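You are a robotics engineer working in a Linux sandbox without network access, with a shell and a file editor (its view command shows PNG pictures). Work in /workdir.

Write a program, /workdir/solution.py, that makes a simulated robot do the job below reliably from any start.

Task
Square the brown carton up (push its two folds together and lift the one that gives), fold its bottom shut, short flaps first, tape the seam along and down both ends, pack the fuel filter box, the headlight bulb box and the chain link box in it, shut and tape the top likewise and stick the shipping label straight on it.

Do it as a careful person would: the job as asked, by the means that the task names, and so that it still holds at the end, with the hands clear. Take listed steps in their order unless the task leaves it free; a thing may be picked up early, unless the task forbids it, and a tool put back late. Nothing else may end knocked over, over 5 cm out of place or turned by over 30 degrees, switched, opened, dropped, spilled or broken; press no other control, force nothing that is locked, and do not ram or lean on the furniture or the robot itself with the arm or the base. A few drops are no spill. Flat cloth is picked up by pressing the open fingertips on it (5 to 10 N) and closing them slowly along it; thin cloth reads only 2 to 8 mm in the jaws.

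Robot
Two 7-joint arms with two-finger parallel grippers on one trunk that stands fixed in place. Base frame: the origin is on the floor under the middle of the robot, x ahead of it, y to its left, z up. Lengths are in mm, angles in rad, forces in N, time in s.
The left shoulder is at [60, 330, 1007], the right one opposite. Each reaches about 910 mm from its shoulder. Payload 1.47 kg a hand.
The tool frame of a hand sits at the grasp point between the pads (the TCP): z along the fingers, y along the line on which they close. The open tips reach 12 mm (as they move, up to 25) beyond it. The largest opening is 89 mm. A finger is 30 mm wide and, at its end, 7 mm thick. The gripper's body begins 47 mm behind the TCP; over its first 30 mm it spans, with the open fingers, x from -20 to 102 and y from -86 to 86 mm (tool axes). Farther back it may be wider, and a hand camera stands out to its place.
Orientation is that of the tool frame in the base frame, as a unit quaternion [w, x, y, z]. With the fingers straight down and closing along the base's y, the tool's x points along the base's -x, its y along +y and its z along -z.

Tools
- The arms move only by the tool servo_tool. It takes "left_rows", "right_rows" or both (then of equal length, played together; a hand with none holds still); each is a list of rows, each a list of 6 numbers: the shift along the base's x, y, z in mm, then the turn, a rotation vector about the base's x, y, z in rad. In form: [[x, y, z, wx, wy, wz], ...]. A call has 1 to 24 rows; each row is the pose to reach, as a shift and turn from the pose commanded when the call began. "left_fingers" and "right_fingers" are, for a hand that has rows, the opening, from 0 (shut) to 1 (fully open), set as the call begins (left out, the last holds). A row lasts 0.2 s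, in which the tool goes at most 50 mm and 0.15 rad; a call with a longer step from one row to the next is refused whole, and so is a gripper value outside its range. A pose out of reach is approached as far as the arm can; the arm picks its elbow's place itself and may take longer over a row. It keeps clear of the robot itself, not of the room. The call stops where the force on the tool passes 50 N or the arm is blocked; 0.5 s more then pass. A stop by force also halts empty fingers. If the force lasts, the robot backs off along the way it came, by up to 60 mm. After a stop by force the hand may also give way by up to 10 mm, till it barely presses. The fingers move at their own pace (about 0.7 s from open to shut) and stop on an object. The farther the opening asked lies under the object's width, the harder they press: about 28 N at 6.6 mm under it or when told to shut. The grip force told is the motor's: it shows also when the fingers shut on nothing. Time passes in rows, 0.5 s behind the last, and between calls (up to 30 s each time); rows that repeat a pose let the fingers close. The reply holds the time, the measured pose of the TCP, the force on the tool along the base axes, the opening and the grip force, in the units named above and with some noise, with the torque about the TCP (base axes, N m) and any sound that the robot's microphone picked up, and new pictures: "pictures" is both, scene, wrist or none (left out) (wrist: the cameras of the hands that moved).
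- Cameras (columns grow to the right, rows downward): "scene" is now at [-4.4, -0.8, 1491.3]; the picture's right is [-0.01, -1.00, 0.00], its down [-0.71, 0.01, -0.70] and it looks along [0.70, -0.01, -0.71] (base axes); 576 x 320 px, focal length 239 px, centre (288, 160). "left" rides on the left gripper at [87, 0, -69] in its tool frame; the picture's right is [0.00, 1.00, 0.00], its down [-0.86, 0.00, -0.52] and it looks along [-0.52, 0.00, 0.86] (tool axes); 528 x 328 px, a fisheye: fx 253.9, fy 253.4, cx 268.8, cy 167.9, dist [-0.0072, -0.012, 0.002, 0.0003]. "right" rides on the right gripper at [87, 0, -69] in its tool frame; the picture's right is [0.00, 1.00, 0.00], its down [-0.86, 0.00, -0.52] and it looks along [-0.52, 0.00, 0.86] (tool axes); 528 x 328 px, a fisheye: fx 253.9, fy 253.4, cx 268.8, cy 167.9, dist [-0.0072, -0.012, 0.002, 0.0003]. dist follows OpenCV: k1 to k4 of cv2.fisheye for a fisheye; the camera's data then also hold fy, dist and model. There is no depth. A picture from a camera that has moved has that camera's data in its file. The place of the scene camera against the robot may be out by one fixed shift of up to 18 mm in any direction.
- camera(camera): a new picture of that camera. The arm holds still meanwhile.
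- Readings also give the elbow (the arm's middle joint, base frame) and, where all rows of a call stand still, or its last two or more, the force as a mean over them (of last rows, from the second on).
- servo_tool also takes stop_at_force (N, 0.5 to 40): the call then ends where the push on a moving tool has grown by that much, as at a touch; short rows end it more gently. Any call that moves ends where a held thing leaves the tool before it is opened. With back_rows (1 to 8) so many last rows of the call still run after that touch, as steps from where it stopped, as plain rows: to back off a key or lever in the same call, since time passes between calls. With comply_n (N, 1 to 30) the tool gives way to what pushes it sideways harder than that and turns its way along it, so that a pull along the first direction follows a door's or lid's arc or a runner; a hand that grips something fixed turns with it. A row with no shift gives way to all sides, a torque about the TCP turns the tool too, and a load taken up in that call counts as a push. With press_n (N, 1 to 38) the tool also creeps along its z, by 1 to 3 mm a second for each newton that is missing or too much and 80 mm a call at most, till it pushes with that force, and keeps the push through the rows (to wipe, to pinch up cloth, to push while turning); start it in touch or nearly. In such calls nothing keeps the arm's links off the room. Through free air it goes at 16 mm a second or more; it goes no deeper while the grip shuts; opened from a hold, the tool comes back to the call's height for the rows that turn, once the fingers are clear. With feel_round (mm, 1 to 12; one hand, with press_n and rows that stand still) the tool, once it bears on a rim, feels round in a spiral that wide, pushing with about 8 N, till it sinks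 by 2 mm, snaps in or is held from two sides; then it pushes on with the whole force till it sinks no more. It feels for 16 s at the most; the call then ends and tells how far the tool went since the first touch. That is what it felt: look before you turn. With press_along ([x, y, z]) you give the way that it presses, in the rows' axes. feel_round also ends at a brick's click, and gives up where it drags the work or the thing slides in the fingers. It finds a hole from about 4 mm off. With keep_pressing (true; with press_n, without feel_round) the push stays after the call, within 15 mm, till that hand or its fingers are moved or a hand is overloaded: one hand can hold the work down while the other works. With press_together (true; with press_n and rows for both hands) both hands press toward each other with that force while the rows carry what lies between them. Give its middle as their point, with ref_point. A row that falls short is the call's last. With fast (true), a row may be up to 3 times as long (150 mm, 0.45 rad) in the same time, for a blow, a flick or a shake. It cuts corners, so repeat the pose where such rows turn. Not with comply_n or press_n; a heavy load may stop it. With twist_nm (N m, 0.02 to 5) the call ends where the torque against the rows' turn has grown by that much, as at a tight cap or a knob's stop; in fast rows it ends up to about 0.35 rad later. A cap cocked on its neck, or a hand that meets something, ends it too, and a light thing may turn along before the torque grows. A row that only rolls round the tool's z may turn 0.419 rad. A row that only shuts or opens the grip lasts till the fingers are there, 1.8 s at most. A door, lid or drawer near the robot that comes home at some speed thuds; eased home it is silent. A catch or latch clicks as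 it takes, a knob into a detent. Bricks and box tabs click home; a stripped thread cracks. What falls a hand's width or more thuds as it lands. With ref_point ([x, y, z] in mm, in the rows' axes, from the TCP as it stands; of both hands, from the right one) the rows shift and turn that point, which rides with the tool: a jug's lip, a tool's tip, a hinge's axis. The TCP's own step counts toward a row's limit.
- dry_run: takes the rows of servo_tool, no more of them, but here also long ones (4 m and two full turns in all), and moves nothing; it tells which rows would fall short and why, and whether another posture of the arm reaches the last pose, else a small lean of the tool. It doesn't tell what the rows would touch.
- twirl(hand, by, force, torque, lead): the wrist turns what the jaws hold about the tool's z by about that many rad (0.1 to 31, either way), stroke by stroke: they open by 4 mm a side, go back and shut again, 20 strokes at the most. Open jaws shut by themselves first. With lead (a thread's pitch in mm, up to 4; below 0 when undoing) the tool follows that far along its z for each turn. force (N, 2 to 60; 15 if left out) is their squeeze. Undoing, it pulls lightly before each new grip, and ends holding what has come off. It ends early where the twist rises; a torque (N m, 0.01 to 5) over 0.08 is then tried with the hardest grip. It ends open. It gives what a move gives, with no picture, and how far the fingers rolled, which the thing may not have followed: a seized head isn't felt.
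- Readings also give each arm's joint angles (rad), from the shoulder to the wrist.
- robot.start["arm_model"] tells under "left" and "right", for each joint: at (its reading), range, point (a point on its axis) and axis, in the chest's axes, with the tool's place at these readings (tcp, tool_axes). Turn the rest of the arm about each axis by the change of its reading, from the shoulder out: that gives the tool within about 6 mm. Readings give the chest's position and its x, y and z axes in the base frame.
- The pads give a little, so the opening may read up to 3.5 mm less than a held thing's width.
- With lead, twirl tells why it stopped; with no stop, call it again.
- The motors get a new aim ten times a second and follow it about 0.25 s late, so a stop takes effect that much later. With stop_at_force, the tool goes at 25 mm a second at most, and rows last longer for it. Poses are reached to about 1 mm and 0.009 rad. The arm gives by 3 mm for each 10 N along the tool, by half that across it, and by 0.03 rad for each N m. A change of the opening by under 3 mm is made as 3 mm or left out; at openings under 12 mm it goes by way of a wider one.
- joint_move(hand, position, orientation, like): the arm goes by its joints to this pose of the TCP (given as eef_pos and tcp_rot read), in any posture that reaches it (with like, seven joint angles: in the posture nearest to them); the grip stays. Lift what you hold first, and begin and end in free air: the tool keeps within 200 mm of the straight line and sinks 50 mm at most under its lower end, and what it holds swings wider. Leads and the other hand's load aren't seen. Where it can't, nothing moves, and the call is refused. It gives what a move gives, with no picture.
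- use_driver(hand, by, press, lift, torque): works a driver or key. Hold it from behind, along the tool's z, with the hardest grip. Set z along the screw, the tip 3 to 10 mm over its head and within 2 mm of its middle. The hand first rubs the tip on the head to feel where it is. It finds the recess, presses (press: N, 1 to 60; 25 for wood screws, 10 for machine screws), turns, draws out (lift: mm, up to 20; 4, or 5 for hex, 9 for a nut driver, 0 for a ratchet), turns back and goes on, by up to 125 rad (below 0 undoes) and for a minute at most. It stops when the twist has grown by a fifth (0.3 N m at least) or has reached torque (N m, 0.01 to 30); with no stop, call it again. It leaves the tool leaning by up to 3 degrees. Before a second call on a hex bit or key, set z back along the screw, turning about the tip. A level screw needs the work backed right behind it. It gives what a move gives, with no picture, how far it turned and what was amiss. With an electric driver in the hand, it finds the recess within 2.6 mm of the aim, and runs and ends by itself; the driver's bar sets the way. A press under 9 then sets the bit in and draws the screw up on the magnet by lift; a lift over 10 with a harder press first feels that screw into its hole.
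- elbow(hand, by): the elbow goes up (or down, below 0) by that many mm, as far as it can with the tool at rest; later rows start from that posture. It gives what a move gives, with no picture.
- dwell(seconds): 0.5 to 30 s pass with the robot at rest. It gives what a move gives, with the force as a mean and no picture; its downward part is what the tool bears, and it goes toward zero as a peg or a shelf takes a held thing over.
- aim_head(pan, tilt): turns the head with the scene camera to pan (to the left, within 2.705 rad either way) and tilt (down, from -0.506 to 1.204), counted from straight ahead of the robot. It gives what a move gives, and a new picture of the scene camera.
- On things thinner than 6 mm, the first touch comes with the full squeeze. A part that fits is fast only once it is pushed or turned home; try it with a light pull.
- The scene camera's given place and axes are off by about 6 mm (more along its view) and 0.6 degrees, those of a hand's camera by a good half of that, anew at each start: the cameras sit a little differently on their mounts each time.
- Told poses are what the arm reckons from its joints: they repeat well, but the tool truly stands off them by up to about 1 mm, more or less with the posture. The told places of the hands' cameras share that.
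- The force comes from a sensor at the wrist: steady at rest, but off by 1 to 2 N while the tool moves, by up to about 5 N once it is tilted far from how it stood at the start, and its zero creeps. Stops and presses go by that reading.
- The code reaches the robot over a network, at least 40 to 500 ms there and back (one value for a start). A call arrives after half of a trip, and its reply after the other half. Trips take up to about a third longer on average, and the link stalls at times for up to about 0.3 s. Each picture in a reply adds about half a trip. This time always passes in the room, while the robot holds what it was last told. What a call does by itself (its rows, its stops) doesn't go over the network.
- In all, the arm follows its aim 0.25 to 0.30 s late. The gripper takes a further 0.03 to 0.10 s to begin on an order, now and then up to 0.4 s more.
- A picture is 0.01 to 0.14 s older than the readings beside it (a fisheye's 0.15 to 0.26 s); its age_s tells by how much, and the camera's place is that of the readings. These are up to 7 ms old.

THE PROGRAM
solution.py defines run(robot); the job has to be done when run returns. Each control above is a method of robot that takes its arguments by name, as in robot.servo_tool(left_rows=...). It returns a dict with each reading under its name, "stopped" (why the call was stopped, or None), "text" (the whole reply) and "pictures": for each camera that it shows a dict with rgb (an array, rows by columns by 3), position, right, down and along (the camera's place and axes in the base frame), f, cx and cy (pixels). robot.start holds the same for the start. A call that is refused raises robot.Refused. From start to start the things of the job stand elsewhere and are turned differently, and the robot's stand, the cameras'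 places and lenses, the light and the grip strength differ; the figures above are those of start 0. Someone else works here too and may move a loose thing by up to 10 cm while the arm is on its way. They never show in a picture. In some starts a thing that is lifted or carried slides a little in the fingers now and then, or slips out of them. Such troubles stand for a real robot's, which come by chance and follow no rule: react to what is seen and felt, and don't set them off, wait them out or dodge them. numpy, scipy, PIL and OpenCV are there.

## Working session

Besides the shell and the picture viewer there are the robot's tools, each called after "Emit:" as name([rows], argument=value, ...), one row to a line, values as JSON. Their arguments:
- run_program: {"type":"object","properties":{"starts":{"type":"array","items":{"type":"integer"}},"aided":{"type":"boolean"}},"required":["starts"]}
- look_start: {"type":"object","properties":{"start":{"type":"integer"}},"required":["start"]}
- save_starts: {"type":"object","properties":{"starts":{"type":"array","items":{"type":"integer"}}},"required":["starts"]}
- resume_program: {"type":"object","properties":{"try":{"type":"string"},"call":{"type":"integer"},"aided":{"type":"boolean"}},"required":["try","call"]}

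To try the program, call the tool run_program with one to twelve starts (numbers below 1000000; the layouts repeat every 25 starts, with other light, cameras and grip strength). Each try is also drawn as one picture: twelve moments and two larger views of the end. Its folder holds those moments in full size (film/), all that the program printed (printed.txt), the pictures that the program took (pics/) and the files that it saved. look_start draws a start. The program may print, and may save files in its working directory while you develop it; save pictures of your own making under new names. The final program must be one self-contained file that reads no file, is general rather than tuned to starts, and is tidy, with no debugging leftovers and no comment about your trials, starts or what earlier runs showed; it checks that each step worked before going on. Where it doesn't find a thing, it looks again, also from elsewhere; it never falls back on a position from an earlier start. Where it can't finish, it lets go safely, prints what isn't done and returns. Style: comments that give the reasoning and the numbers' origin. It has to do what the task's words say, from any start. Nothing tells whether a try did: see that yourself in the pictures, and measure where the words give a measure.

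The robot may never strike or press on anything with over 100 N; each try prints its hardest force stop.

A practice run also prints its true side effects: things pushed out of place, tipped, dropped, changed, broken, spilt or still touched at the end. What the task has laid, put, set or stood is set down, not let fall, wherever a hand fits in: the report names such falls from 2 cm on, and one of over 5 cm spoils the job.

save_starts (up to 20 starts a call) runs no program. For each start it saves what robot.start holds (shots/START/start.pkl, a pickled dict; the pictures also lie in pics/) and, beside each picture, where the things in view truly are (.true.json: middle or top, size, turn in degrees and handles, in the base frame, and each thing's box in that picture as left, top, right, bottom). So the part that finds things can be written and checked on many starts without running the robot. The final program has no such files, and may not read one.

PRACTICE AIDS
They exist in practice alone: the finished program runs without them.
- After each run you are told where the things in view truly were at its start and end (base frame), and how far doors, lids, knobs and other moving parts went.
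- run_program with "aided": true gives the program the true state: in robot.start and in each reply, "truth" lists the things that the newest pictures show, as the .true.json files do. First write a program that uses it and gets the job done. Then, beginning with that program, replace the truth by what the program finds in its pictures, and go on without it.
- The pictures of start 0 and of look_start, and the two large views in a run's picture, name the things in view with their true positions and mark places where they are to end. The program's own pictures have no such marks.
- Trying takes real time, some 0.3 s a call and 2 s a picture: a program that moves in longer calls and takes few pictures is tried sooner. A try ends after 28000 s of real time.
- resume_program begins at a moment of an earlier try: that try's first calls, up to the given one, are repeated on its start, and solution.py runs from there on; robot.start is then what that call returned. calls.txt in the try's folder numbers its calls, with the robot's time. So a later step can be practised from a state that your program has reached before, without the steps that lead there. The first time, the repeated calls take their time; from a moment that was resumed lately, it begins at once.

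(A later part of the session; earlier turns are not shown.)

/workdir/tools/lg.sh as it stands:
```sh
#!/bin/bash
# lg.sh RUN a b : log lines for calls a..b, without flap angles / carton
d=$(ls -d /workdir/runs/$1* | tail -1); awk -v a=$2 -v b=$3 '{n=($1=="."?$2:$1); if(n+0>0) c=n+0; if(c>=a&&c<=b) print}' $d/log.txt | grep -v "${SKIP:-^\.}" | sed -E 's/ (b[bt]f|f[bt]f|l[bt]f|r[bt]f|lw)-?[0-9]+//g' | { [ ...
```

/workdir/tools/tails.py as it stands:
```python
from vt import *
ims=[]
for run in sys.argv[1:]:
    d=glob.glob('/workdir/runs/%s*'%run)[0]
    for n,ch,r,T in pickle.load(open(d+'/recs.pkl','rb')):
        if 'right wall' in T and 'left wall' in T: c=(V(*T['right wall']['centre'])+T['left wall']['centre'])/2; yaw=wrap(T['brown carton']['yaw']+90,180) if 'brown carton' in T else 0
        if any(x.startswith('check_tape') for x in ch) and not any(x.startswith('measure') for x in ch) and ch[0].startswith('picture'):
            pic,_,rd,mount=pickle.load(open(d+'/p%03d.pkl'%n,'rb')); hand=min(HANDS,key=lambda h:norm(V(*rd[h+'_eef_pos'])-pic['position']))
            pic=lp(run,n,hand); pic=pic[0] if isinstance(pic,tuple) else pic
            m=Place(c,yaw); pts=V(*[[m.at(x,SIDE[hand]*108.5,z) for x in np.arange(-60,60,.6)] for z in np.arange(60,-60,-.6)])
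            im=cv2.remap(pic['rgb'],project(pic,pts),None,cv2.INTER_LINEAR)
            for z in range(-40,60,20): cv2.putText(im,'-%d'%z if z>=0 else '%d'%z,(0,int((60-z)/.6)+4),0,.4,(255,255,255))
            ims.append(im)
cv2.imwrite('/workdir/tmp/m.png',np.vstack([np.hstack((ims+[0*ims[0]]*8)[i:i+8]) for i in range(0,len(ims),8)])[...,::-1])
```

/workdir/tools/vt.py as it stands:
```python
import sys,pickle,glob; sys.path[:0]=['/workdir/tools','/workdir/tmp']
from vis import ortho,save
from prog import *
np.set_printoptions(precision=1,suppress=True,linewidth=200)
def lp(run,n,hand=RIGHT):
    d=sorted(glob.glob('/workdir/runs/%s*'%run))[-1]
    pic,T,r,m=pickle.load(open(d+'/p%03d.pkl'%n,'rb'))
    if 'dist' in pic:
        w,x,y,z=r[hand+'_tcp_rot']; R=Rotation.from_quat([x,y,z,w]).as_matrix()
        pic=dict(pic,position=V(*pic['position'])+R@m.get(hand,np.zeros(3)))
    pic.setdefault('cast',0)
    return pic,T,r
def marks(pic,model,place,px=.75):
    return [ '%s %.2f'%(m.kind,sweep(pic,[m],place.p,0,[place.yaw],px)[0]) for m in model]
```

Emit:
run_program(starts=[107,113,114,117,120,119,104,122,124,121,106,132], aided=true)

```text
start 107: the program ran to its end; ended at 1221 s after 621 calls; force stops 0; side effects: none; picture: runs/058_start107/film.png
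truly, at the start (base frame, mm): brown carton middle [650.0, -285.0, 802.0], turned -90.0 degrees; fuel filter box middle [661.0, 73.0, 822.0], turned 120.0 degrees; brown carton inside top [608.0, -285.0, 878.0], turned -90.0 degrees; headlight bulb box middle [519.0, -46.0, 820.0], turned -167.0 degrees; chain link box middle [628.0, -64.0, 814.0], turned -168.0 degrees; shipping label middle [722.0, -60.0, 875.0], turned -90.0 degrees; brown carton back bottom flap middle [564.0, -435.0, 811.0], turned to 0.0 degrees (shut 90.0, open 0.0); brown carton right bottom flap middle [568.0, -465.0, 804.0], turned to -0.0 degrees (shut 90.0, open 0.0); brown carton front bottom flap middle [564.0, -285.0, 802.0], turned to 0.0 degrees (shut 90.0, open 0.0); brown carton left bottom flap middle [568.0, -255.0, 808.0], turned to 0.0 degrees (shut 90.0, open 0.0); brown carton back wall middle [650.0, -435.0, 811.0], turned to 178.0 degrees (shut 90.0, open 0.0); brown carton left wall middle [650.0, -255.0, 808.0], turned to 2.0 degrees (shut 90.0, open 0.0); brown carton back top flap middle [736.0, -435.0, 811.0], turned to 0.0 degrees (shut 90.0, open 0.0); brown carton front top flap middle [736.0, -285.0, 802.0], turned to 0.0 degrees (shut 90.0, open 0.0); brown carton left top flap middle [732.0, -255.0, 808.0], turned to 0.0 degrees (shut 90.0, open 0.0); label stand middle [740.0, -60.0, 837.0], turned -90.0 degrees
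truly, at the end (base frame, mm): brown carton middle [625.0, -212.0, 850.0], turned -91.0 degrees; shipping label middle [581.0, -210.0, 900.0], turned 177.0 degrees; red tape gun middle [664.0, -676.0, 829.0], turned 10.0 degrees; brown carton left wall middle [551.0, -104.0, 850.0], turned to 89.6 degrees (shut 90.0, open 0.0); brown carton left top flap middle [550.0, -142.0, 894.0], turned to 89.7 degrees (shut 90.0, open 0.0); label stand middle [740.0, -60.0, 837.0], turned -90.0 degrees; brown carton back top flap middle [510.0, -210.0, 898.0], turned to 89.8 degrees (shut 90.0, open 0.0); brown carton front top flap middle [587.0, -211.0, 898.0], turned to 89.9 degrees (shut 90.0, open 0.0); brown carton back wall middle [472.0, -209.0, 850.0], turned to 90.4 degrees (shut 90.0, open 0.0); brown carton right top flap middle [547.0, -279.0, 894.0], turned to 89.7 degrees (shut 90.0, open 0.0)
truly, parts that move: brown carton back bottom flap turns from 90 (shut) to 0 (open) degrees: 0 at the start, 0 to 90.3 on the way, 90 at the end; brown carton right bottom flap turns from 90 (shut) to 0 (open) degrees: -0 at the start, -0 to 90 on the way, 89.7 at the end; brown carton front bottom flap turns from 90 (shut) to 0 (open) degrees: 0 at the start, 0 to 90.3 on the way, 90 at the end; brown carton left bottom flap turns from 90 (shut) to 0 (open) degrees: 0 at the start, 0 to 90 on the way, 89.7 at the end; brown carton back wall turns from 90 (shut) to 0 (open) degrees: 178 at the start, 45 to 178 on the way, 90.4 at the end; brown carton left wall turns from 90 (shut) to 0 (open) degrees: 2 at the start, 2 to 135 on the way, 89.6 at the end; brown carton back top flap turns from 90 (shut) to 0 (open) degrees: 0 at the start, -0.5 to 90.3 on the way, 89.8 at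 the end; brown carton front top flap turns from 90 (shut) to 0 (open) degrees: 0 at the start, -0.9 to 90.3 on the way, 89.9 at the end
SETBACK stand it bottom up the headlight bulb box is not at the fingers as planned

start 113: the program ran to its end; ended at 1242 s after 612 calls; force stops 0; side effects: none; picture: runs/058_start113/film.png
truly, at the start (base frame, mm): brown carton middle [550.0, -185.0, 802.0], turned -90.0 degrees; fuel filter box middle [493.0, 77.0, 822.0], turned -108.0 degrees; brown carton inside top [508.0, -185.0, 878.0], turned -90.0 degrees; headlight bulb box middle [435.0, 227.0, 820.0], turned 59.0 degrees; chain link box middle [531.0, 204.0, 814.0], turned 98.0 degrees; shipping label middle [622.0, 40.0, 875.0], turned -90.0 degrees; brown carton front bottom flap middle [464.0, -185.0, 802.0], turned to 0.0 degrees (shut 90.0, open 0.0); brown carton left bottom flap middle [468.0, -155.0, 808.0], turned to 0.0 degrees (shut 90.0, open 0.0); brown carton back bottom flap middle [464.0, -335.0, 811.0], turned to 0.0 degrees (shut 90.0, open 0.0); brown carton left wall middle [550.0, -155.0, 808.0], turned to 2.0 degrees (shut 90.0, open 0.0); brown carton back wall middle [550.0, -335.0, 811.0], turned to 178.0 degrees (shut 90.0, open 0.0); brown carton left top flap middle [632.0, -155.0, 808.0], turned to 0.0 degrees (shut 90.0, open 0.0); brown carton front top flap middle [636.0, -185.0, 802.0], turned to 0.0 degrees (shut 90.0, open 0.0); brown carton back top flap middle [636.0, -335.0, 811.0], turned to 0.0 degrees (shut 90.0, open 0.0); label stand middle [640.0, 40.0, 837.0], turned -90.0 degrees; red tape gun middle [559.0, -576.0, 829.0], turned 10.0 degrees
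truly, at the end (base frame, mm): brown carton middle [585.0, -180.0, 850.0], turned -90.0 degrees; shipping label middle [540.0, -181.0, 900.0], turned -180.0 degrees; label stand middle [640.0, 40.0, 837.0], turned -90.0 degrees; brown carton left top flap middle [508.0, -112.0, 894.0], turned to 89.7 degrees (shut 90.0, open 0.0); brown carton left wall middle [508.0, -73.0, 850.0], turned to 89.8 degrees (shut 90.0, open 0.0); red tape gun middle [562.0, -581.0, 829.0], turned 9.0 degrees; brown carton front top flap middle [546.0, -180.0, 898.0], turned to 89.9 degrees (shut 90.0, open 0.0); brown carton back top flap middle [469.0, -180.0, 898.0], turned to 89.9 degrees (shut 90.0, open 0.0); brown carton back wall middle [431.0, -180.0, 850.0], turned to 90.2 degrees (shut 90.0, open 0.0); brown carton right wall middle [507.0, -287.0, 850.0], turned to 89.8 degrees (shut 90.0, open 0.0); brown carton right top flap middle [507.0, -249.0, 894.0], turned to 89.7 degrees (shut 90.0, open 0.0)
truly, parts that move: brown carton front bottom flap turns from 90 (shut) to 0 (open) degrees: 0 at the start, 0 to 90.3 on the way, 90 at the end; brown carton left bottom flap turns from 90 (shut) to 0 (open) degrees: 0 at the start, 0 to 90 on the way, 89.7 at the end; brown carton back bottom flap turns from 90 (shut) to 0 (open) degrees: 0 at the start, 0 to 90.3 on the way, 90 at the end; brown carton left wall turns from 90 (shut) to 0 (open) degrees: 2 at the start, 2 to 135 on the way, 89.8 at the end; brown carton back wall turns from 90 (shut) to 0 (open) degrees: 178 at the start, 45 to 178 on the way, 90.2 at the end; brown carton left top flap turns from 90 (shut) to 0 (open) degrees: 0 at the start, 0 to 90 on the way, 89.7 at the end; brown carton front top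 flap turns from 90 (shut) to 0 (open) degrees: 0 at the start, -1.7 to 90.3 on the way, 89.9 at the end; brown carton back top flap turns from 90 (shut) to 0 (open) degrees: 0 at the start, -0.5 to 90.3 on the way, 89.9 at the end
SETBACK tape the bottom no tape is heard coming off the roll

start 114: the program ran to its end; ended at 278 s after 137 calls; force stops 0; side effects: none; picture: runs/058_start114/film.png
truly, at the start (base frame, mm): fuel filter box middle [523.0, -15.0, 822.0], turned 33.0 degrees; brown carton inside top [635.0, -190.0, 879.0], turned -84.0 degrees; headlight bulb box middle [683.0, 176.0, 820.0], turned -163.0 degrees; chain link box middle [597.0, 89.0, 814.0], turned 123.0 degrees; shipping label middle [722.0, 40.0, 875.0], turned -90.0 degrees; brown carton front bottom flap middle [591.0, -195.0, 802.0], turned to -0.0 degrees (shut 90.0, open 0.0); brown carton left bottom flap middle [591.0, -165.0, 808.0], turned to 0.0 degrees (shut 90.0, open 0.0); brown carton back bottom flap middle [606.0, -344.0, 811.0], turned to 0.0 degrees (shut 90.0, open 0.0); brown carton left wall middle [673.0, -156.0, 808.0], turned to 2.0 degrees (shut 90.0, open 0.0); brown carton back wall middle [692.0, -335.0, 811.0], turned to 178.0 degrees (shut 90.0, open 0.0); brown carton left top flap middle [755.0, -147.0, 808.0], turned to 0.0 degrees (shut 90.0, open 0.0); brown carton front top flap middle [762.0, -177.0, 802.0], turned to -0.0 degrees (shut 90.0, open 0.0); brown carton back top flap middle [778.0, -326.0, 811.0], turned to 0.0 degrees (shut 90.0, open 0.0)
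truly, at the end (base frame, mm): brown carton middle [649.0, -176.0, 802.0], turned -85.0 degrees; fuel filter box middle [523.0, -15.0, 822.0], turned 33.0 degrees; brown carton inside top [607.0, -180.0, 878.0], turned -85.0 degrees; headlight bulb box middle [683.0, 176.0, 820.0], turned -163.0 degrees; chain link box middle [597.0, 89.0, 814.0], turned 123.0 degrees; shipping label middle [722.0, 40.0, 875.0], turned -90.0 degrees; red tape gun middle [660.0, -576.0, 829.0], turned 9.0 degrees; brown carton back bottom flap middle [576.0, -333.0, 811.0], turned to 0.0 degrees (shut 90.0, open 0.0); brown carton back wall middle [662.0, -325.0, 811.0], turned to 178.0 degrees (shut 90.0, open 0.0)
truly, parts that move: brown carton front bottom flap turns from 90 (shut) to 0 (open) degrees: -0 at the start, -0 to 0.1 on the way, 0.1 at the end; brown carton left bottom flap turns from 90 (shut) to 0 (open) degrees: 0 at the start, 0 to 0 on the way, 0 at the end; brown carton back bottom flap turns from 90 (shut) to 0 (open) degrees: 0 at the start, 0 to 0 on the way, 0 at the end; brown carton left wall turns from 90 (shut) to 0 (open) degrees: 2 at the start, 2 to 2 on the way, 2 at the end; brown carton back wall turns from 90 (shut) to 0 (open) degrees: 178 at the start, 178 to 178 on the way, 178 at the end; brown carton left top flap turns from 90 (shut) to 0 (open) degrees: 0 at the start, 0 to 0 on the way, 0 at the end; brown carton front top flap turns from 90 (shut) to 0 (open) degrees: -0 at the start, -0 to -0 on the way, 0 at the end; brown carton back top flap turns from 90 (shut) to 0 (open) degrees: 0 at the start, 0 to 0 on the way, 0 at the end
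SETBACK square the carton up a finger did not come down beside the carton
SETBACK square the carton up a finger did not come down beside the carton
SETBACK square the carton up a finger did not come down beside the carton
SETBACK square the carton up a finger did not come down beside the carton
SETBACK square the carton up a finger did not come down beside the carton
SETBACK square the carton up a finger did not come down beside the carton

start 117: the program ran to its end; ended at 1198 s after 677 calls; force stops 0; side effects: none; picture: runs/058_start117/film.png
truly, at the start (base frame, mm): fuel filter box middle [576.0, 212.0, 822.0], turned -141.0 degrees; brown carton inside top [533.0, -251.0, 878.0], turned -113.0 degrees; headlight bulb box middle [569.0, 99.0, 820.0], turned -26.0 degrees; chain link box middle [468.0, 0.0, 814.0], turned 165.0 degrees; shipping label middle [672.0, -10.0, 875.0], turned -90.0 degrees; brown carton back bottom flap middle [434.0, -372.0, 811.0], turned to 0.0 degrees (shut 90.0, open 0.0); brown carton front bottom flap middle [493.0, -234.0, 802.0], turned to 0.0 degrees (shut 90.0, open 0.0); brown carton right bottom flap middle [425.0, -401.0, 804.0], turned to -0.0 degrees (shut 90.0, open 0.0); brown carton left bottom flap middle [508.0, -208.0, 808.0], turned to 0.0 degrees (shut 90.0, open 0.0); brown carton back wall middle [513.0, -406.0, 811.0], turned to 178.0 degrees (shut 90.0, open 0.0); brown carton left wall middle [584.0, -240.0, 808.0], turned to 2.0 degrees (shut 90.0, open 0.0); brown carton back top flap middle [592.0, -440.0, 811.0], turned to 0.0 degrees (shut 90.0, open 0.0); brown carton front top flap middle [651.0, -302.0, 802.0], turned to 0.0 degrees (shut 90.0, open 0.0);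 brown carton left top flap middle [660.0, -273.0, 808.0], turned to 0.0 degrees (shut 90.0, open 0.0); label stand middle [690.0, -10.0, 837.0], turned -90.0 degrees
truly, at the end (base frame, mm): brown carton middle [587.0, -208.0, 850.0], turned -90.0 degrees; shipping label middle [542.0, -208.0, 900.0], turned -178.0 degrees; red tape gun middle [612.0, -670.0, 829.0], turned 9.0 degrees; brown carton left wall middle [509.0, -104.0, 850.0], turned to 88.3 degrees (shut 90.0, open 0.0); brown carton left top flap middle [511.0, -142.0, 894.0], turned to 89.7 degrees (shut 90.0, open 0.0); label stand middle [690.0, -10.0, 837.0], turned -90.0 degrees; brown carton front top flap middle [548.0, -208.0, 898.0], turned to 90.0 degrees (shut 90.0, open 0.0); brown carton left bottom flap middle [511.0, -142.0, 805.0], turned to 89.7 degrees (shut 90.0, open 0.0); brown carton back top flap middle [471.0, -213.0, 898.0], turned to 89.9 degrees (shut 90.0, open 0.0); brown carton back wall middle [433.0, -213.0, 850.0], turned to 91.7 degrees (shut 90.0, open 0.0); brown carton right top flap middle [509.0, -279.0, 894.0], turned to 89.7 degrees (shut 90.0, open 0.0)
truly, parts that move: brown carton back bottom flap turns from 90 (shut) to 0 (open) degrees: 0 at the start, 0 to 90.3 on the way, 90 at the end; brown carton front bottom flap turns from 90 (shut) to 0 (open) degrees: 0 at the start, 0 to 90.3 on the way, 90 at the end; brown carton right bottom flap turns from 90 (shut) to 0 (open) degrees: -0 at the start, -0 to 90 on the way, 89.7 at the end; brown carton left bottom flap turns from 90 (shut) to 0 (open) degrees: 0 at the start, 0 to 90 on the way, 89.7 at the end; brown carton back wall turns from 90 (shut) to 0 (open) degrees: 178 at the start,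 45 to 178 on the way, 91.7 at the end; brown carton left wall turns from 90 (shut) to 0 (open) degrees: 2 at the start, 2 to 135 on the way, 88.3 at the end; brown carton back top flap turns from 90 (shut) to 0 (open) degrees: 0 at the start, -1.3 to 90.3 on the way, 89.9 at the end; brown carton front top flap turns from 90 (shut) to 0 (open) degrees: 0 at the start, -1.3 to 90.3 on the way, 90 at the end
SETBACK tape the bottom the right hand has lost its load
SETBACK pack the chain link box stopped in row 6 (left hand): the held thing left the tool; the commanded pose is now the measured o
SETBACK tape the top no tape is heard coming off the roll

start 120: the program ran to its end; ended at 1008 s after 570 calls; force stops 0; side effects: none; picture: runs/058_start120/film.png
truly, at the start (base frame, mm): brown carton middle [600.0, -185.0, 802.0], turned -90.0 degrees; fuel filter box middle [462.0, 147.0, 822.0], turned 1.0 degrees; brown carton inside top [558.0, -185.0, 878.0], turned -90.0 degrees; headlight bulb box middle [614.0, 167.0, 820.0], turned 155.0 degrees; chain link box middle [534.0, 248.0, 814.0], turned -177.0 degrees; shipping label middle [672.0, 40.0, 875.0], turned -90.0 degrees; brown carton left bottom flap middle [518.0, -155.0, 808.0], turned to 0.0 degrees (shut 90.0, open 0.0); brown carton front bottom flap middle [514.0, -185.0, 802.0], turned to 0.0 degrees (shut 90.0, open 0.0); brown carton back bottom flap middle [514.0, -335.0, 811.0], turned to 0.0 degrees (shut 90.0, open 0.0); brown carton left wall middle [600.0, -155.0, 808.0], turned to 2.0 degrees (shut 90.0, open 0.0); brown carton back wall middle [600.0, -335.0, 811.0], turned to 178.0 degrees (shut 90.0, open 0.0); brown carton left top flap middle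 [682.0, -155.0, 808.0], turned to 0.0 degrees (shut 90.0, open 0.0); brown carton front top flap middle [686.0, -185.0, 802.0], turned to 0.0 degrees (shut 90.0, open 0.0); brown carton back top flap middle [686.0, -335.0, 811.0], turned to 0.0 degrees (shut 90.0, open 0.0); label stand middle [690.0, 40.0, 837.0], turned -90.0 degrees
truly, at the end (base frame, mm): brown carton middle [584.0, -181.0, 850.0], turned -91.0 degrees; shipping label middle [539.0, -179.0, 900.0], turned 179.0 degrees; brown carton left top flap middle [509.0, -111.0, 894.0], turned to 89.7 degrees (shut 90.0, open 0.0); brown carton left wall middle [510.0, -73.0, 850.0], turned to 89.6 degrees (shut 90.0, open 0.0); label stand middle [690.0, 40.0, 837.0], turned -90.0 degrees; red tape gun middle [612.0, -577.0, 829.0], turned 9.0 degrees; brown carton front top flap middle [546.0, -180.0, 898.0], turned to 90.0 degrees (shut 90.0, open 0.0); brown carton back top flap middle [469.0, -179.0, 898.0], turned to 89.9 degrees (shut 90.0, open 0.0); brown carton back wall middle [431.0, -178.0, 850.0], turned to 90.4 degrees (shut 90.0, open 0.0); brown carton right wall middle [505.0, -286.0, 850.0], turned to 89.6 degrees (shut 90.0, open 0.0); brown carton right top flap middle [506.0, -248.0, 894.0], turned to 89.7 degrees (shut 90.0, open 0.0)
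truly, parts that move: brown carton left bottom flap turns from 90 (shut) to 0 (open) degrees: 0 at the start, 0 to 90.5 on the way, 89.7 at the end; brown carton front bottom flap turns from 90 (shut) to 0 (open) degrees: 0 at the start, 0 to 90.3 on the way, 90 at the end; brown carton back bottom flap turns from 90 (shut) to 0 (open) degrees: 0 at the start, 0 to 90.3 on the way, 90 at the end; brown carton left wall turns from 90 (shut) to 0 (open) degrees: 2 at the start, 2 to 135 on the way, 89.6 at the end; brown carton back wall turns from 90 (shut) to 0 (open) degrees: 178 at the start, 45 to 178 on the way, 90.4 at the end; brown carton left top flap turns from 90 (shut) to 0 (open) degrees: 0 at the start, 0 to 90 on the way, 89.7 at the end; brown carton front top flap turns from 90 (shut) to 0 (open) degrees: 0 at the start, -0.8 to 90.3 on the way, 90 at the end; brown carton back top flap turns from 90 (shut) to 0 (open) degrees: 0 at the start, -0.9 to 90.3 on the way, 89.9 at the end
SETBACK pack the fuel filter box the fingers met something above the fuel filter box

start 119: the program ran to its end; ended at 1303 s after 714 calls; force stops 0; side effects: none; picture: runs/058_start119/film.png
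truly, at the start (base frame, mm): fuel filter box middle [417.0, 31.0, 822.0], turned 71.0 degrees; brown carton inside top [573.0, -183.0, 879.0], turned 178.0 degrees; headlight bulb box middle [509.0, 210.0, 820.0], turned -88.0 degrees; chain link box middle [528.0, 103.0, 814.0], turned 6.0 degrees; shipping label middle [536.0, -18.0, 875.0], turned -96.0 degrees; brown carton back wall middle [422.0, -220.0, 811.0], turned to 178.0 degrees (shut 90.0, open 0.0); brown carton back top flap middle [419.0, -307.0, 811.0], turned to 0.0 degrees (shut 90.0, open 0.0); label stand middle [553.0, -20.0, 837.0], turned -96.0 degrees; brown carton back bottom flap middle [424.0, -134.0, 811.0], turned to 0.0 degrees (shut 90.0, open 0.0); brown carton right bottom flap middle [394.0, -137.0, 804.0], turned to -0.0 degrees (shut 90.0, open 0.0); brown carton front top flap middle [569.0, -311.0, 802.0], turned to -0.0 degrees (shut 90.0, open 0.0); brown carton left wall middle [601.0, -226.0, 808.0], turned to 2.0 degrees (shut 90.0, open 0.0); brown carton left top flap middle [599.0, -308.0, 808.0], turned to 0.0 degrees (shut 90.0, open 0.0); brown carton front bottom flap middle [574.0, -139.0, 802.0], turned to -0.0 degrees (shut 90.0, open 0.0); brown carton left bottom flap middle [604.0, -143.0, 808.0], turned to 0.0 degrees (shut 90.0, open 0.0)
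truly, at the end (base frame, mm): brown carton middle [524.0, -230.0, 850.0], turned -91.0 degrees; shipping label middle [479.0, -230.0, 900.0], turned 180.0 degrees; label stand middle [553.0, -20.0, 837.0], turned -96.0 degrees; red tape gun middle [577.0, -655.0, 829.0], turned 3.0 degrees; brown carton left wall middle [448.0, -123.0, 850.0], turned to 89.0 degrees (shut 90.0, open 0.0); brown carton left top flap middle [449.0, -161.0, 894.0], turned to 89.7 degrees (shut 90.0, open 0.0); brown carton front top flap middle [486.0, -229.0, 898.0], turned to 90.0 degrees (shut 90.0, open 0.0); brown carton right wall middle [446.0, -337.0, 850.0], turned to 89.0 degrees (shut 90.0, open 0.0); brown carton back top flap middle [409.0, -231.0, 898.0], turned to 89.9 degrees (shut 90.0, open 0.0); brown carton right top flap middle [446.0, -299.0, 894.0], turned to 89.7 degrees (shut 90.0, open 0.0); brown carton back wall middle [371.0, -231.0, 850.0], turned to 91.0 degrees (shut 90.0, open 0.0)
truly, parts that move: brown carton back wall turns from 90 (shut) to 0 (open) degrees: 178 at the start, 45 to 178 on the way, 91 at the end; brown carton back top flap turns from 90 (shut) to 0 (open) degrees: 0 at the start, -1.2 to 90.3 on the way, 89.9 at the end; brown carton back bottom flap turns from 90 (shut) to 0 (open) degrees: 0 at the start, 0 to 90.3 on the way, 90 at the end; brown carton right bottom flap turns from 90 (shut) to 0 (open) degrees: -0 at the start, -0 to 90.9 on the way, 89.7 at the end; brown carton front top flap turns from 90 (shut) to 0 (open) degrees: -0 at the start, -1.6 to 90.3 on the way, 90 at the end; brown carton left wall turns from 90 (shut) to 0 (open) degrees: 2 at the start, 2 to 135 on the way, 89 at the end; brown carton left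 top flap turns from 90 (shut) to 0 (open) degrees: 0 at the start, 0 to 90 on the way, 89.7 at the end; brown carton front bottom flap turns from 90 (shut) to 0 (open) degrees: -0 at the start, -0 to 90.3 on the way, 90 at the end
SETBACK tape the bottom no tape is heard coming off the roll
SETBACK tape the bottom no tape is heard coming off the roll

start 104: the program ran to its end; ended at 1002 s after 565 calls; force stops 0; side effects: none; picture: runs/058_start104/film.png
truly, at the start (base frame, mm): fuel filter box middle [557.0, 306.0, 822.0], turned -136.0 degrees; brown carton inside top [548.0, -104.0, 878.0], turned -117.0 degrees; headlight bulb box middle [463.0, 43.0, 820.0], turned -10.0 degrees; chain link box middle [549.0, 84.0, 814.0], turned 83.0 degrees; shipping label middle [646.0, 83.0, 875.0], turned -71.0 degrees; brown carton back bottom flap middle [440.0, -217.0, 811.0], turned to 0.0 degrees (shut 90.0, open 0.0); brown carton right bottom flap middle [430.0, -246.0, 804.0], turned to -0.0 degrees (shut 90.0, open 0.0); brown carton back wall middle [517.0, -257.0, 811.0], turned to 178.0 degrees (shut 90.0, open 0.0); brown carton front bottom flap middle [509.0, -84.0, 802.0], turned to 0.0 degrees (shut 90.0, open 0.0); label stand middle [663.0, 89.0, 837.0], turned -71.0 degrees; brown carton left bottom flap middle [526.0, -59.0, 808.0], turned to 0.0 degrees (shut 90.0, open 0.0); brown carton back top flap middle [594.0, -296.0, 811.0], turned to 0.0 degrees (shut 90.0, open 0.0); brown carton left wall middle [600.0, -97.0, 808.0], turned to 2.0 degrees (shut 90.0, open 0.0); brown carton front top flap middle [663.0, -163.0, 802.0], turned to 0.0 degrees (shut 90.0, open 0.0); brown carton left top flap middle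 [673.0, -134.0, 808.0], turned to 0.0 degrees (shut 90.0, open 0.0); red tape gun middle [587.0, -480.0, 829.0], turned 4.0 degrees
truly, at the end (base frame, mm): brown carton middle [585.0, -180.0, 850.0], turned -91.0 degrees; brown carton inside top [508.0, -179.0, 808.0], turned -91.0 degrees; shipping label middle [540.0, -179.0, 900.0], turned -180.0 degrees; label stand middle [663.0, 89.0, 837.0], turned -71.0 degrees; brown carton left top flap middle [509.0, -112.0, 894.0], turned to 89.7 degrees (shut 90.0, open 0.0); brown carton left wall middle [509.0, -73.0, 850.0], turned to 88.8 degrees (shut 90.0, open 0.0); red tape gun middle [588.0, -481.0, 829.0], turned 4.0 degrees; brown carton right top flap middle [507.0, -249.0, 894.0], turned to 89.7 degrees (shut 90.0, open 0.0); brown carton right wall middle [507.0, -287.0, 850.0], turned to 88.8 degrees (shut 90.0, open 0.0); brown carton front top flap middle [547.0, -179.0, 898.0], turned to 90.0 degrees (shut 90.0, open 0.0); brown carton left bottom flap middle [509.0, -112.0, 805.0], turned to 89.7 degrees (shut 90.0, open 0.0); brown carton back top flap middle [469.0, -181.0, 898.0], turned to 89.9 degrees (shut 90.0, open 0.0); brown carton back wall middle [431.0, -181.0, 850.0], turned to 91.2 degrees (shut 90.0, open 0.0)
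truly, parts that move: brown carton back bottom flap turns from 90 (shut) to 0 (open) degrees: 0 at the start, 0 to 90.3 on the way, 90 at the end; brown carton right bottom flap turns from 90 (shut) to 0 (open) degrees: -0 at the start, -0 to 90.2 on the way, 89.7 at the end; brown carton back wall turns from 90 (shut) to 0 (open) degrees: 178 at the start, 45 to 178 on the way, 91.2 at the end; brown carton front bottom flap turns from 90 (shut) to 0 (open) degrees: 0 at the start, 0 to 90.3 on the way, 90 at the end; brown carton left bottom flap turns from 90 (shut) to 0 (open) degrees: 0 at the start, 0 to 90.2 on the way, 89.7 at the end; brown carton back top flap turns from 90 (shut) to 0 (open) degrees: 0 at the start, -1.5 to 90.3 on the way, 89.9 at the end; brown carton left wall turns from 90 (shut) to 0 (open) degrees: 2 at the start, 2 to 135 on the way, 88.8 at the end; brown carton front top flap turns from 90 (shut) to 0 (open) degrees: 0 at the start, -1.3 to 90.3 on the way, 90 at the end

start 122: the program ran to its end; ended at 964 s after 556 calls; force stops 0; side effects: none; picture: runs/058_start122/film.png
truly, at the start (base frame, mm): brown carton middle [486.0, -242.0, 802.0], turned -94.0 degrees; fuel filter box middle [423.0, 0.0, 822.0], turned -162.0 degrees; brown carton inside top [444.0, -239.0, 878.0], turned -94.0 degrees; headlight bulb box middle [409.0, 115.0, 820.0], turned 146.0 degrees; chain link box middle [581.0, 135.0, 814.0], turned 180.0 degrees; shipping label middle [556.0, -19.0, 875.0], turned -98.0 degrees; brown carton back bottom flap middle [390.0, -385.0, 811.0], turned to 0.0 degrees (shut 90.0, open 0.0); brown carton back wall middle [476.0, -391.0, 811.0], turned to 178.0 degrees (shut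 90.0, open 0.0); brown carton front bottom flap middle [400.0, -236.0, 802.0], turned to 0.0 degrees (shut 90.0, open 0.0); brown carton left bottom flap middle [406.0, -206.0, 808.0], turned to 0.0 degrees (shut 90.0, open 0.0); brown carton left wall middle [489.0, -212.0, 808.0], turned to 2.0 degrees (shut 90.0, open 0.0); brown carton back top flap middle [562.0, -398.0, 811.0], turned to 0.0 degrees (shut 90.0, open 0.0); brown carton front top flap middle [573.0, -248.0, 802.0], turned to 0.0 degrees (shut 90.0, open 0.0); brown carton left top flap middle [571.0, -218.0, 808.0], turned to 0.0 degrees (shut 90.0, open 0.0); label stand middle [574.0, -21.0, 837.0], turned -98.0 degrees; red tape gun middle [535.0, -631.0, 829.0], turned 6.0 degrees
truly, at the end (base frame, mm): brown carton middle [524.0, -208.0, 850.0], turned -90.0 degrees; shipping label middle [481.0, -210.0, 900.0], turned -179.0 degrees; label stand middle [574.0, -21.0, 837.0], turned -98.0 degrees; red tape gun middle [537.0, -633.0, 829.0], turned 5.0 degrees; brown carton left wall middle [447.0, -103.0, 850.0], turned to 88.5 degrees (shut 90.0, open 0.0); brown carton left top flap middle [448.0, -141.0, 894.0], turned to 89.7 degrees (shut 90.0, open 0.0); brown carton front top flap middle [486.0, -208.0, 898.0], turned to 90.0 degrees (shut 90.0, open 0.0); brown carton back top flap middle [409.0, -212.0, 898.0], turned to 90.0 degrees (shut 90.0, open 0.0); brown carton right wall middle [447.0, -317.0, 850.0], turned to 88.5 degrees (shut 90.0, open 0.0); brown carton right top flap middle [446.0, -278.0, 894.0], turned to 89.7 degrees (shut 90.0, open 0.0); brown carton back wall middle [370.0, -212.0, 850.0], turned to 91.5 degrees (shut 90.0, open 0.0)
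truly, parts that move: brown carton back bottom flap turns from 90 (shut) to 0 (open) degrees: 0 at the start, 0 to 90.3 on the way, 90 at the end; brown carton back wall turns from 90 (shut) to 0 (open) degrees: 178 at the start, 45 to 178 on the way, 91.5 at the end; brown carton front bottom flap turns from 90 (shut) to 0 (open) degrees: 0 at the start, 0 to 90.3 on the way, 90 at the end; brown carton left bottom flap turns from 90 (shut) to 0 (open) degrees: 0 at the start, 0 to 90 on the way, 89.7 at the end; brown carton left wall turns from 90 (shut) to 0 (open) degrees: 2 at the start, 2 to 135 on the way, 88.5 at the end; brown carton back top flap turns from 90 (shut) to 0 (open) degrees: 0 at the start, -1.3 to 90.3 on the way, 90 at the end; brown carton front top flap turns from 90 (shut) to 0 (open) degrees: 0 at the start, -1.3 to 90.3 on the way, 90 at the end; brown carton left top flap turns from 90 (shut) to 0 (open) degrees: 0 at the start, 0 to 90 on the way, 89.7 at the end

start 124: the program ran to its end; ended at 1147 s after 570 calls; force stops 0; side effects: none; picture: runs/058_start124/film.png
truly, at the start (base frame, mm): brown carton middle [496.0, -234.0, 802.0], turned -85.0 degrees; fuel filter box middle [739.0, -45.0, 822.0], turned 151.0 degrees; brown carton inside top [454.0, -238.0, 879.0], turned -85.0 degrees; headlight bulb box middle [541.0, 228.0, 820.0], turned 42.0 degrees; chain link box middle [418.0, 6.0, 814.0], turned -129.0 degrees; shipping label middle [558.0, -2.0, 875.0], turned -87.0 degrees; brown carton left bottom flap middle [411.0, -212.0, 808.0], turned to 0.0 degrees (shut 90.0, open 0.0); brown carton front bottom flap middle [410.0, -242.0, 802.0], turned to -0.0 degrees (shut 90.0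, open 0.0); brown carton left wall middle [493.0, -204.0, 808.0], turned to 2.0 degrees (shut 90.0, open 0.0); brown carton back bottom flap middle [423.0, -391.0, 811.0], turned to 0.0 degrees (shut 90.0, open 0.0); brown carton left top flap middle [575.0, -197.0, 808.0], turned to 0.0 degrees (shut 90.0, open 0.0); brown carton back wall middle [509.0, -384.0, 811.0], turned to 178.0 degrees (shut 90.0, open 0.0); brown carton front top flap middle [582.0, -227.0, 802.0], turned to -0.0 degrees (shut 90.0, open 0.0); brown carton back top flap middle [595.0, -376.0, 811.0], turned to 0.0 degrees (shut 90.0, open 0.0); label stand middle [575.0, -1.0, 837.0], turned -87.0 degrees; red tape gun middle [565.0, -555.0, 829.0], turned 2.0 degrees
truly, at the end (base frame, mm): brown carton middle [535.0, -210.0, 850.0], turned -90.0 degrees; shipping label middle [489.0, -209.0, 900.0], turned -180.0 degrees; label stand middle [575.0, -1.0, 837.0], turned -87.0 degrees; red tape gun middle [567.0, -555.0, 829.0], turned 1.0 degrees; brown carton left wall middle [459.0, -103.0, 850.0], turned to 89.7 degrees (shut 90.0, open 0.0); brown carton left top flap middle [459.0, -141.0, 894.0], turned to 89.7 degrees (shut 90.0, open 0.0); brown carton right wall middle [458.0, -317.0, 850.0], turned to 89.7 degrees (shut 90.0, open 0.0); brown carton right top flap middle [458.0, -279.0, 894.0], turned to 89.7 degrees (shut 90.0, open 0.0); brown carton front top flap middle [497.0, -210.0, 898.0], turned to 90.0 degrees (shut 90.0, open 0.0); brown carton back top flap middle [420.0, -210.0, 898.0], turned to 89.9 degrees (shut 90.0, open 0.0); brown carton back wall middle [382.0, -210.0, 850.0], turned to 90.3 degrees (shut 90.0, open 0.0)
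truly, parts that move: brown carton left bottom flap turns from 90 (shut) to 0 (open) degrees: 0 at the start, 0 to 90 on the way, 89.7 at the end; brown carton front bottom flap turns from 90 (shut) to 0 (open) degrees: -0 at the start, -0 to 90.3 on the way, 90 at the end; brown carton left wall turns from 90 (shut) to 0 (open) degrees: 2 at the start, 2 to 135 on the way, 89.7 at the end; brown carton back bottom flap turns from 90 (shut) to 0 (open) degrees: 0 at the start, 0 to 90.3 on the way, 90 at the end; brown carton left top flap turns from 90 (shut) to 0 (open) degrees: 0 at the start, 0 to 90 on the way, 89.7 at the end; brown carton back wall turns from 90 (shut) to 0 (open) degrees: 178 at the start, 45 to 178 on the way, 90.3 at the end; brown carton front top flap turns from 90 (shut) to 0 (open) degrees: -0 at the start, -0.9 to 90.3 on the way, 90 at the end; brown carton back top flap turns from 90 (shut) to 0 (open) degrees: 0 at the start, -0.4 to 90.3 on the way, 89.9 at the end

start 121: the program ran to its end; ended at 563 s after 299 calls; force stops 0; side effects: lot carton back bottom is still touched; lot carton front bottom is still touched; picture: runs/058_start121/film.png
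truly, at the start (base frame, mm): brown carton middle [461.0, -138.0, 802.0], turned -84.0 degrees; fuel filter box middle [438.0, 27.0, 822.0], turned 20.0 degrees; brown carton inside top [419.0, -142.0, 879.0], turned -84.0 degrees; headlight bulb box middle [419.0, 112.0, 820.0], turned -9.0 degrees; chain link box middle [503.0, 295.0, 814.0], turned 114.0 degrees; shipping label middle [571.0, 60.0, 875.0], turned -55.0 degrees; brown carton back bottom flap middle [391.0, -296.0, 811.0], turned to 0.0 degrees (shut 90.0, open 0.0); brown carton front bottom flap middle [375.0, -147.0, 802.0], turned to -0.0 degrees (shut 90.0, open 0.0); brown carton back wall middle [476.0, -287.0, 811.0], turned to 178.0 degrees (shut 90.0, open 0.0); brown carton left bottom flap middle [376.0, -116.0, 808.0], turned to 0.0 degrees (shut 90.0, open 0.0); brown carton left wall middle [458.0, -108.0, 808.0], turned to 2.0 degrees (shut 90.0, open 0.0); brown carton back top flap middle [562.0, -278.0, 811.0], turned to 0.0 degrees (shut 90.0, open 0.0); brown carton front top flap middle [547.0, -129.0, 802.0], turned to -0.0 degrees (shut 90.0, open 0.0); brown carton left top flap middle [540.0, -100.0, 808.0], turned to 0.0 degrees (shut 90.0, open 0.0); label stand middle [586.0, 71.0, 837.0], turned -55.0 degrees; red tape gun middle [551.0, -481.0, 829.0], turned 27.0 degrees
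truly, at the end (base frame, mm): brown carton middle [420.0, -218.0, 924.0], turned -91.0 degrees; fuel filter box middle [657.0, 260.0, 822.0], turned 0.0 degrees; brown carton inside top [496.0, -219.0, 966.0], turned -91.0 degrees; headlight bulb box middle [419.0, 112.0, 820.0], turned -9.0 degrees; chain link box middle [503.0, 295.0, 814.0], turned 114.0 degrees; shipping label middle [571.0, 60.0, 875.0], turned -55.0 degrees; brown carton left bottom flap middle [498.0, -151.0, 969.0], turned to 89.4 degrees (shut 90.0, open 0.0); brown carton front bottom flap middle [458.0, -218.0, 976.0], turned to 84.5 degrees (shut 90.0, open 0.0); brown carton left wall middle [499.0, -113.0, 924.0], turned to 89.3 degrees (shut 90.0, open 0.0); brown carton back bottom flap middle [535.0, -222.0, 977.0], turned to 82.3 degrees (shut 90.0, open 0.0); brown carton back wall middle [573.0, -223.0, 924.0], turned to 90.7 degrees (shut 90.0, open 0.0); brown carton right bottom flap middle [495.0, -289.0, 969.0], turned to 89.3 degrees (shut 90.0, open 0.0); brown carton left top flap middle [499.0, -113.0, 841.0], turned to 0.0 degrees (shut 90.0, open 0.0); brown carton back top flap middle [571.0, -223.0, 838.0], turned to 3.3 degrees (shut 90.0, open 0.0); brown carton right wall middle [494.0, -327.0, 924.0], turned to 89.3 degrees (shut 90.0, open 0.0); brown carton front top flap middle [419.0, -218.0, 838.0], turned to -0.3 degrees (shut 90.0, open 0.0)
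truly, parts that move: brown carton back bottom flap turns from 90 (shut) to 0 (open) degrees: 0 at the start, 0 to 90.3 on the way, 82.3 at the end; brown carton front bottom flap turns from 90 (shut) to 0 (open) degrees: -0 at the start, -0 to 90.3 on the way, 84.5 at the end; brown carton back wall turns from 90 (shut) to 0 (open) degrees: 178 at the start, 45 to 178 on the way, 90.7 at the end; brown carton left bottom flap turns from 90 (shut) to 0 (open) degrees: 0 at the start, 0 to 90 on the way, 89.4 at the end; brown carton left wall turns from 90 (shut) to 0 (open) degrees: 2 at the start, 2 to 135 on the way, 89.3 at the end; brown carton back top flap turns from 90 (shut) to 0 (open) degrees: 0 at the start, -0.5 to 4.1 on the way, 3.3 at the end; brown carton front top flap turns from 90 (shut) to 0 (open) degrees: -0 at the start, -1 to 2.2 on the way, -0.3 at the end; brown carton left top flap turns from 90 (shut) to 0 (open) degrees: 0 at the start, 0 to 0 on the way, 0 at the end
SETBACK tape the bottom the right hand has lost its load
SETBACK tape the bottom the roller lost the carton
SETBACK tape the bottom the tape gun is nowhere to be seen
SETBACK tape the bottom the tape gun is nowhere to be seen
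SETBACK tape the bottom the tape gun is nowhere to be seen
SETBACK tape the bottom the tape gun is nowhere to be seen

start 106: the program ran to its end; ended at 1045 s after 564 calls; force stops 0; side effects: none; picture: runs/058_start106/film.png
truly, at the start (base frame, mm): brown carton middle [441.0, -175.0, 802.0], turned -86.0 degrees; fuel filter box middle [438.0, 32.0, 822.0], turned -36.0 degrees; brown carton inside top [399.0, -178.0, 878.0], turned -86.0 degrees; headlight bulb box middle [487.0, 199.0, 820.0], turned -63.0 degrees; chain link box middle [584.0, 283.0, 814.0], turned 147.0 degrees; shipping label middle [597.0, 61.0, 875.0], turned -98.0 degrees; brown carton back wall middle [451.0, -325.0, 811.0], turned to 178.0 degrees (shut 90.0, open 0.0); brown carton back top flap middle [537.0, -319.0, 811.0], turned to 0.0 degrees (shut 90.0, open 0.0); brown carton back bottom flap middle [364.0, -330.0, 811.0], turned to 0.0 degrees (shut 90.0, open 0.0); brown carton front top flap middle [527.0, -170.0, 802.0], turned to 0.0 degrees (shut 90.0, open 0.0); brown carton left wall middle [439.0, -145.0, 808.0], turned to 2.0 degrees (shut 90.0, open 0.0); brown carton left top flap middle [521.0, -140.0, 808.0], turned to 0.0 degrees (shut 90.0, open 0.0); brown carton front bottom flap middle [355.0, -181.0, 802.0], turned to 0.0 degrees (shut 90.0, open 0.0); red tape gun middle [543.0, -518.0, 829.0], turned 13.0 degrees; brown carton left bottom flap middle [357.0, -150.0, 808.0], turned to 0.0 degrees (shut 90.0, open 0.0); label stand middle [615.0, 59.0, 837.0], turned -98.0 degrees
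truly, at the end (base frame, mm): brown carton middle [578.0, -189.0, 850.0], turned -91.0 degrees; shipping label middle [536.0, -189.0, 900.0], turned 180.0 degrees; label stand middle [615.0, 58.0, 837.0], turned -98.0 degrees; brown carton left top flap middle [502.0, -121.0, 894.0], turned to 89.7 degrees (shut 90.0, open 0.0); brown carton left wall middle [502.0, -83.0, 850.0], turned to 88.6 degrees (shut 90.0, open 0.0); red tape gun middle [545.0, -521.0, 829.0], turned 11.0 degrees; brown carton front top flap middle [540.0, -188.0, 898.0], turned to 90.0 degrees (shut 90.0, open 0.0); brown carton right wall middle [500.0, -296.0, 850.0], turned to 88.6 degrees (shut 90.0, open 0.0); brown carton right top flap middle [499.0, -258.0, 894.0], turned to 89.7 degrees (shut 90.0, open 0.0); brown carton back top flap middle [462.0, -191.0, 898.0], turned to 89.9 degrees (shut 90.0, open 0.0); brown carton back wall middle [424.0, -190.0, 850.0], turned to 91.4 degrees (shut 90.0, open 0.0)
truly, parts that move: brown carton back wall turns from 90 (shut) to 0 (open) degrees: 178 at the start, 45 to 178 on the way, 91.4 at the end; brown carton back top flap turns from 90 (shut) to 0 (open) degrees: 0 at the start, -1.3 to 90.3 on the way, 89.9 at the end; brown carton back bottom flap turns from 90 (shut) to 0 (open) degrees: 0 at the start, 0 to 90.3 on the way, 90 at the end; brown carton front top flap turns from 90 (shut) to 0 (open) degrees: 0 at the start, -1.5 to 90.3 on the way, 90 at the end; brown carton left wall turns from 90 (shut) to 0 (open) degrees: 2 at the start, 2 to 135 on the way, 88.6 at the end; brown carton left top flap turns from 90 (shut) to 0 (open) degrees: 0 at the start, 0 to 90 on the way, 89.7 at the end; brown carton front bottom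 flap turns from 90 (shut) to 0 (open) degrees: 0 at the start, 0 to 90.3 on the way, 90 at the end; brown carton left bottom flap turns from 90 (shut) to 0 (open) degrees: 0 at the start, 0 to 90 on the way, 89.7 at the end

start 132: the program ran to its end; ended at 1131 s after 601 calls; force stops 0; side effects: none; picture: runs/058_start132/film.png
truly, at the start (base frame, mm): fuel filter box middle [661.0, 73.0, 822.0], turned 120.0 degrees; brown carton inside top [608.0, -285.0, 878.0], turned -90.0 degrees; headlight bulb box middle [519.0, -46.0, 820.0], turned -167.0 degrees; chain link box middle [628.0, -64.0, 814.0], turned -168.0 degrees; shipping label middle [722.0, -60.0, 875.0], turned -90.0 degrees; brown carton left bottom flap middle [568.0, -255.0, 808.0], turned to 0.0 degrees (shut 90.0, open 0.0); brown carton front bottom flap middle [564.0, -285.0, 802.0], turned to 0.0 degrees (shut 90.0, open 0.0); label stand middle [740.0, -60.0, 837.0], turned -90.0 degrees
truly, at the end (base frame, mm): brown carton middle [624.0, -210.0, 850.0], turned -90.0 degrees; shipping label middle [580.0, -210.0, 900.0], turned 178.0 degrees; red tape gun middle [662.0, -677.0, 829.0], turned 9.0 degrees; brown carton left wall middle [547.0, -104.0, 850.0], turned to 89.3 degrees (shut 90.0, open 0.0); brown carton left top flap middle [548.0, -142.0, 894.0], turned to 89.7 degrees (shut 90.0, open 0.0); label stand middle [740.0, -60.0, 837.0], turned -90.0 degrees; brown carton back top flap middle [508.0, -211.0, 898.0], turned to 89.9 degrees (shut 90.0, open 0.0); brown carton front top flap middle [585.0, -210.0, 898.0], turned to 90.0 degrees (shut 90.0, open 0.0); brown carton back wall middle [470.0, -211.0, 850.0], turned to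 90.7 degrees (shut 90.0, open 0.0); brown carton front bottom flap middle [585.0, -210.0, 802.0], turned to 90.0 degrees (shut 90.0, open 0.0); brown carton right top flap middle [546.0, -279.0, 894.0], turned to 89.7 degrees (shut 90.0, open 0.0)
truly, parts that move: brown carton left bottom flap turns from 90 (shut) to 0 (open) degrees: 0 at the start, 0 to 90.5 on the way, 89.7 at the end; brown carton front bottom flap turns from 90 (shut) to 0 (open) degrees: 0 at the start, 0 to 90.3 on the way, 90 at the end; brown carton back bottom flap turns from 90 (shut) to 0 (open) degrees: 0 at the start, 0 to 90.3 on the way, 90 at the end; brown carton right bottom flap turns from 90 (shut) to 0 (open) degrees: -0 at the start, -0 to 91.1 on the way, 89.7 at the end; brown carton back wall turns from 90 (shut) to 0 (open) degrees: 178 at the start, 45 to 178 on the way, 90.7 at the end; brown carton left wall turns from 90 (shut) to 0 (open) degrees: 2 at the start, 2 to 135 on the way, 89.3 at the end; brown carton back top flap turns from 90 (shut) to 0 (open) degrees: 0 at the start, -1.3 to 90.3 on the way, 89.9 at the end; brown carton left top flap turns from 90 (shut) to 0 (open) degrees: 0 at the start, 0 to 90 on the way, 89.7 at the end
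```

```bash
cd /workdir/tools
./lg.sh 058_start114 44 90 | head -50; python3 tails.py 058_start107 058_start113 058_start117 058_start119 2>&1 | tail
```

```text
 # match tape gun 0.91 569.1,-609.2 10.7 moved -3.3,1.7
 # match flat carton 0.72 685.1,-259.2 6.6 moved 0.7,0.1
== STEP 1 square the carton up call 52 78s
 # match flat carton 0.72 685.1,-259.2 6.6 moved 0.0,0.0
 57 bear:842   R[698,-260,827|F -3.5,-0.5,7.8|g89]  
 58 drag_flat:1166   R[666,-248,827|F 2.9,-0.4,7.2|g89]  
 59 lay_out:1190   R[663,-248,861|F -0.3,0.0,0.2|g89]  
 # match flat carton 0.71 656.2,-249.4 5.3 moved -28.9,9.9
 64 feel_table:1199   L[638,-50,825|F -0.2,0.2,0.5|g0]   touch
 65 feel_table:1199   R[676,-451,832|F -0.1,0.2,0.3|g0]   touch
!! SETBACK square the carton up a finger did not come down beside the carton
 66 dev:0     
 # match flat carton 0.72 655.5,-249.4 5.3 moved -0.7,-0.1
 77 feel_table:1199   L[637,-51,825|F -0.2,-0.1,0.8|g0]   touch
 78 feel_table:1199   R[674,-453,832|F -0.4,0.4,0.8|g0]   touch
!! SETBACK square the carton up a finger did not come down beside the carton
 79 dev:0     
 # match flat carton 0.72 656.2,-249.4 5.3 moved 0.7,0.1
 90 feel_table:1199   L[638,-51,825|F 0.1,0.2,0.7|g0]   touch
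Traceback (most recent call last):
  File "/workdir/tools/tails.py", line 6, in <module>
    if 'right wall' in T and 'left wall' in T: c=(V(*T['right wall']['centre'])+T['left wall']['centre'])/2; yaw=wrap(T['brown carton']['yaw']+90,180) if 'brown carton' in T else 0
                                                                                                                 ~~~~^^^^^^^^^^^^^^^^^^^^^^^^^^^^^^^^^
TypeError: wrap() takes 1 positional argument but 2 were given
```

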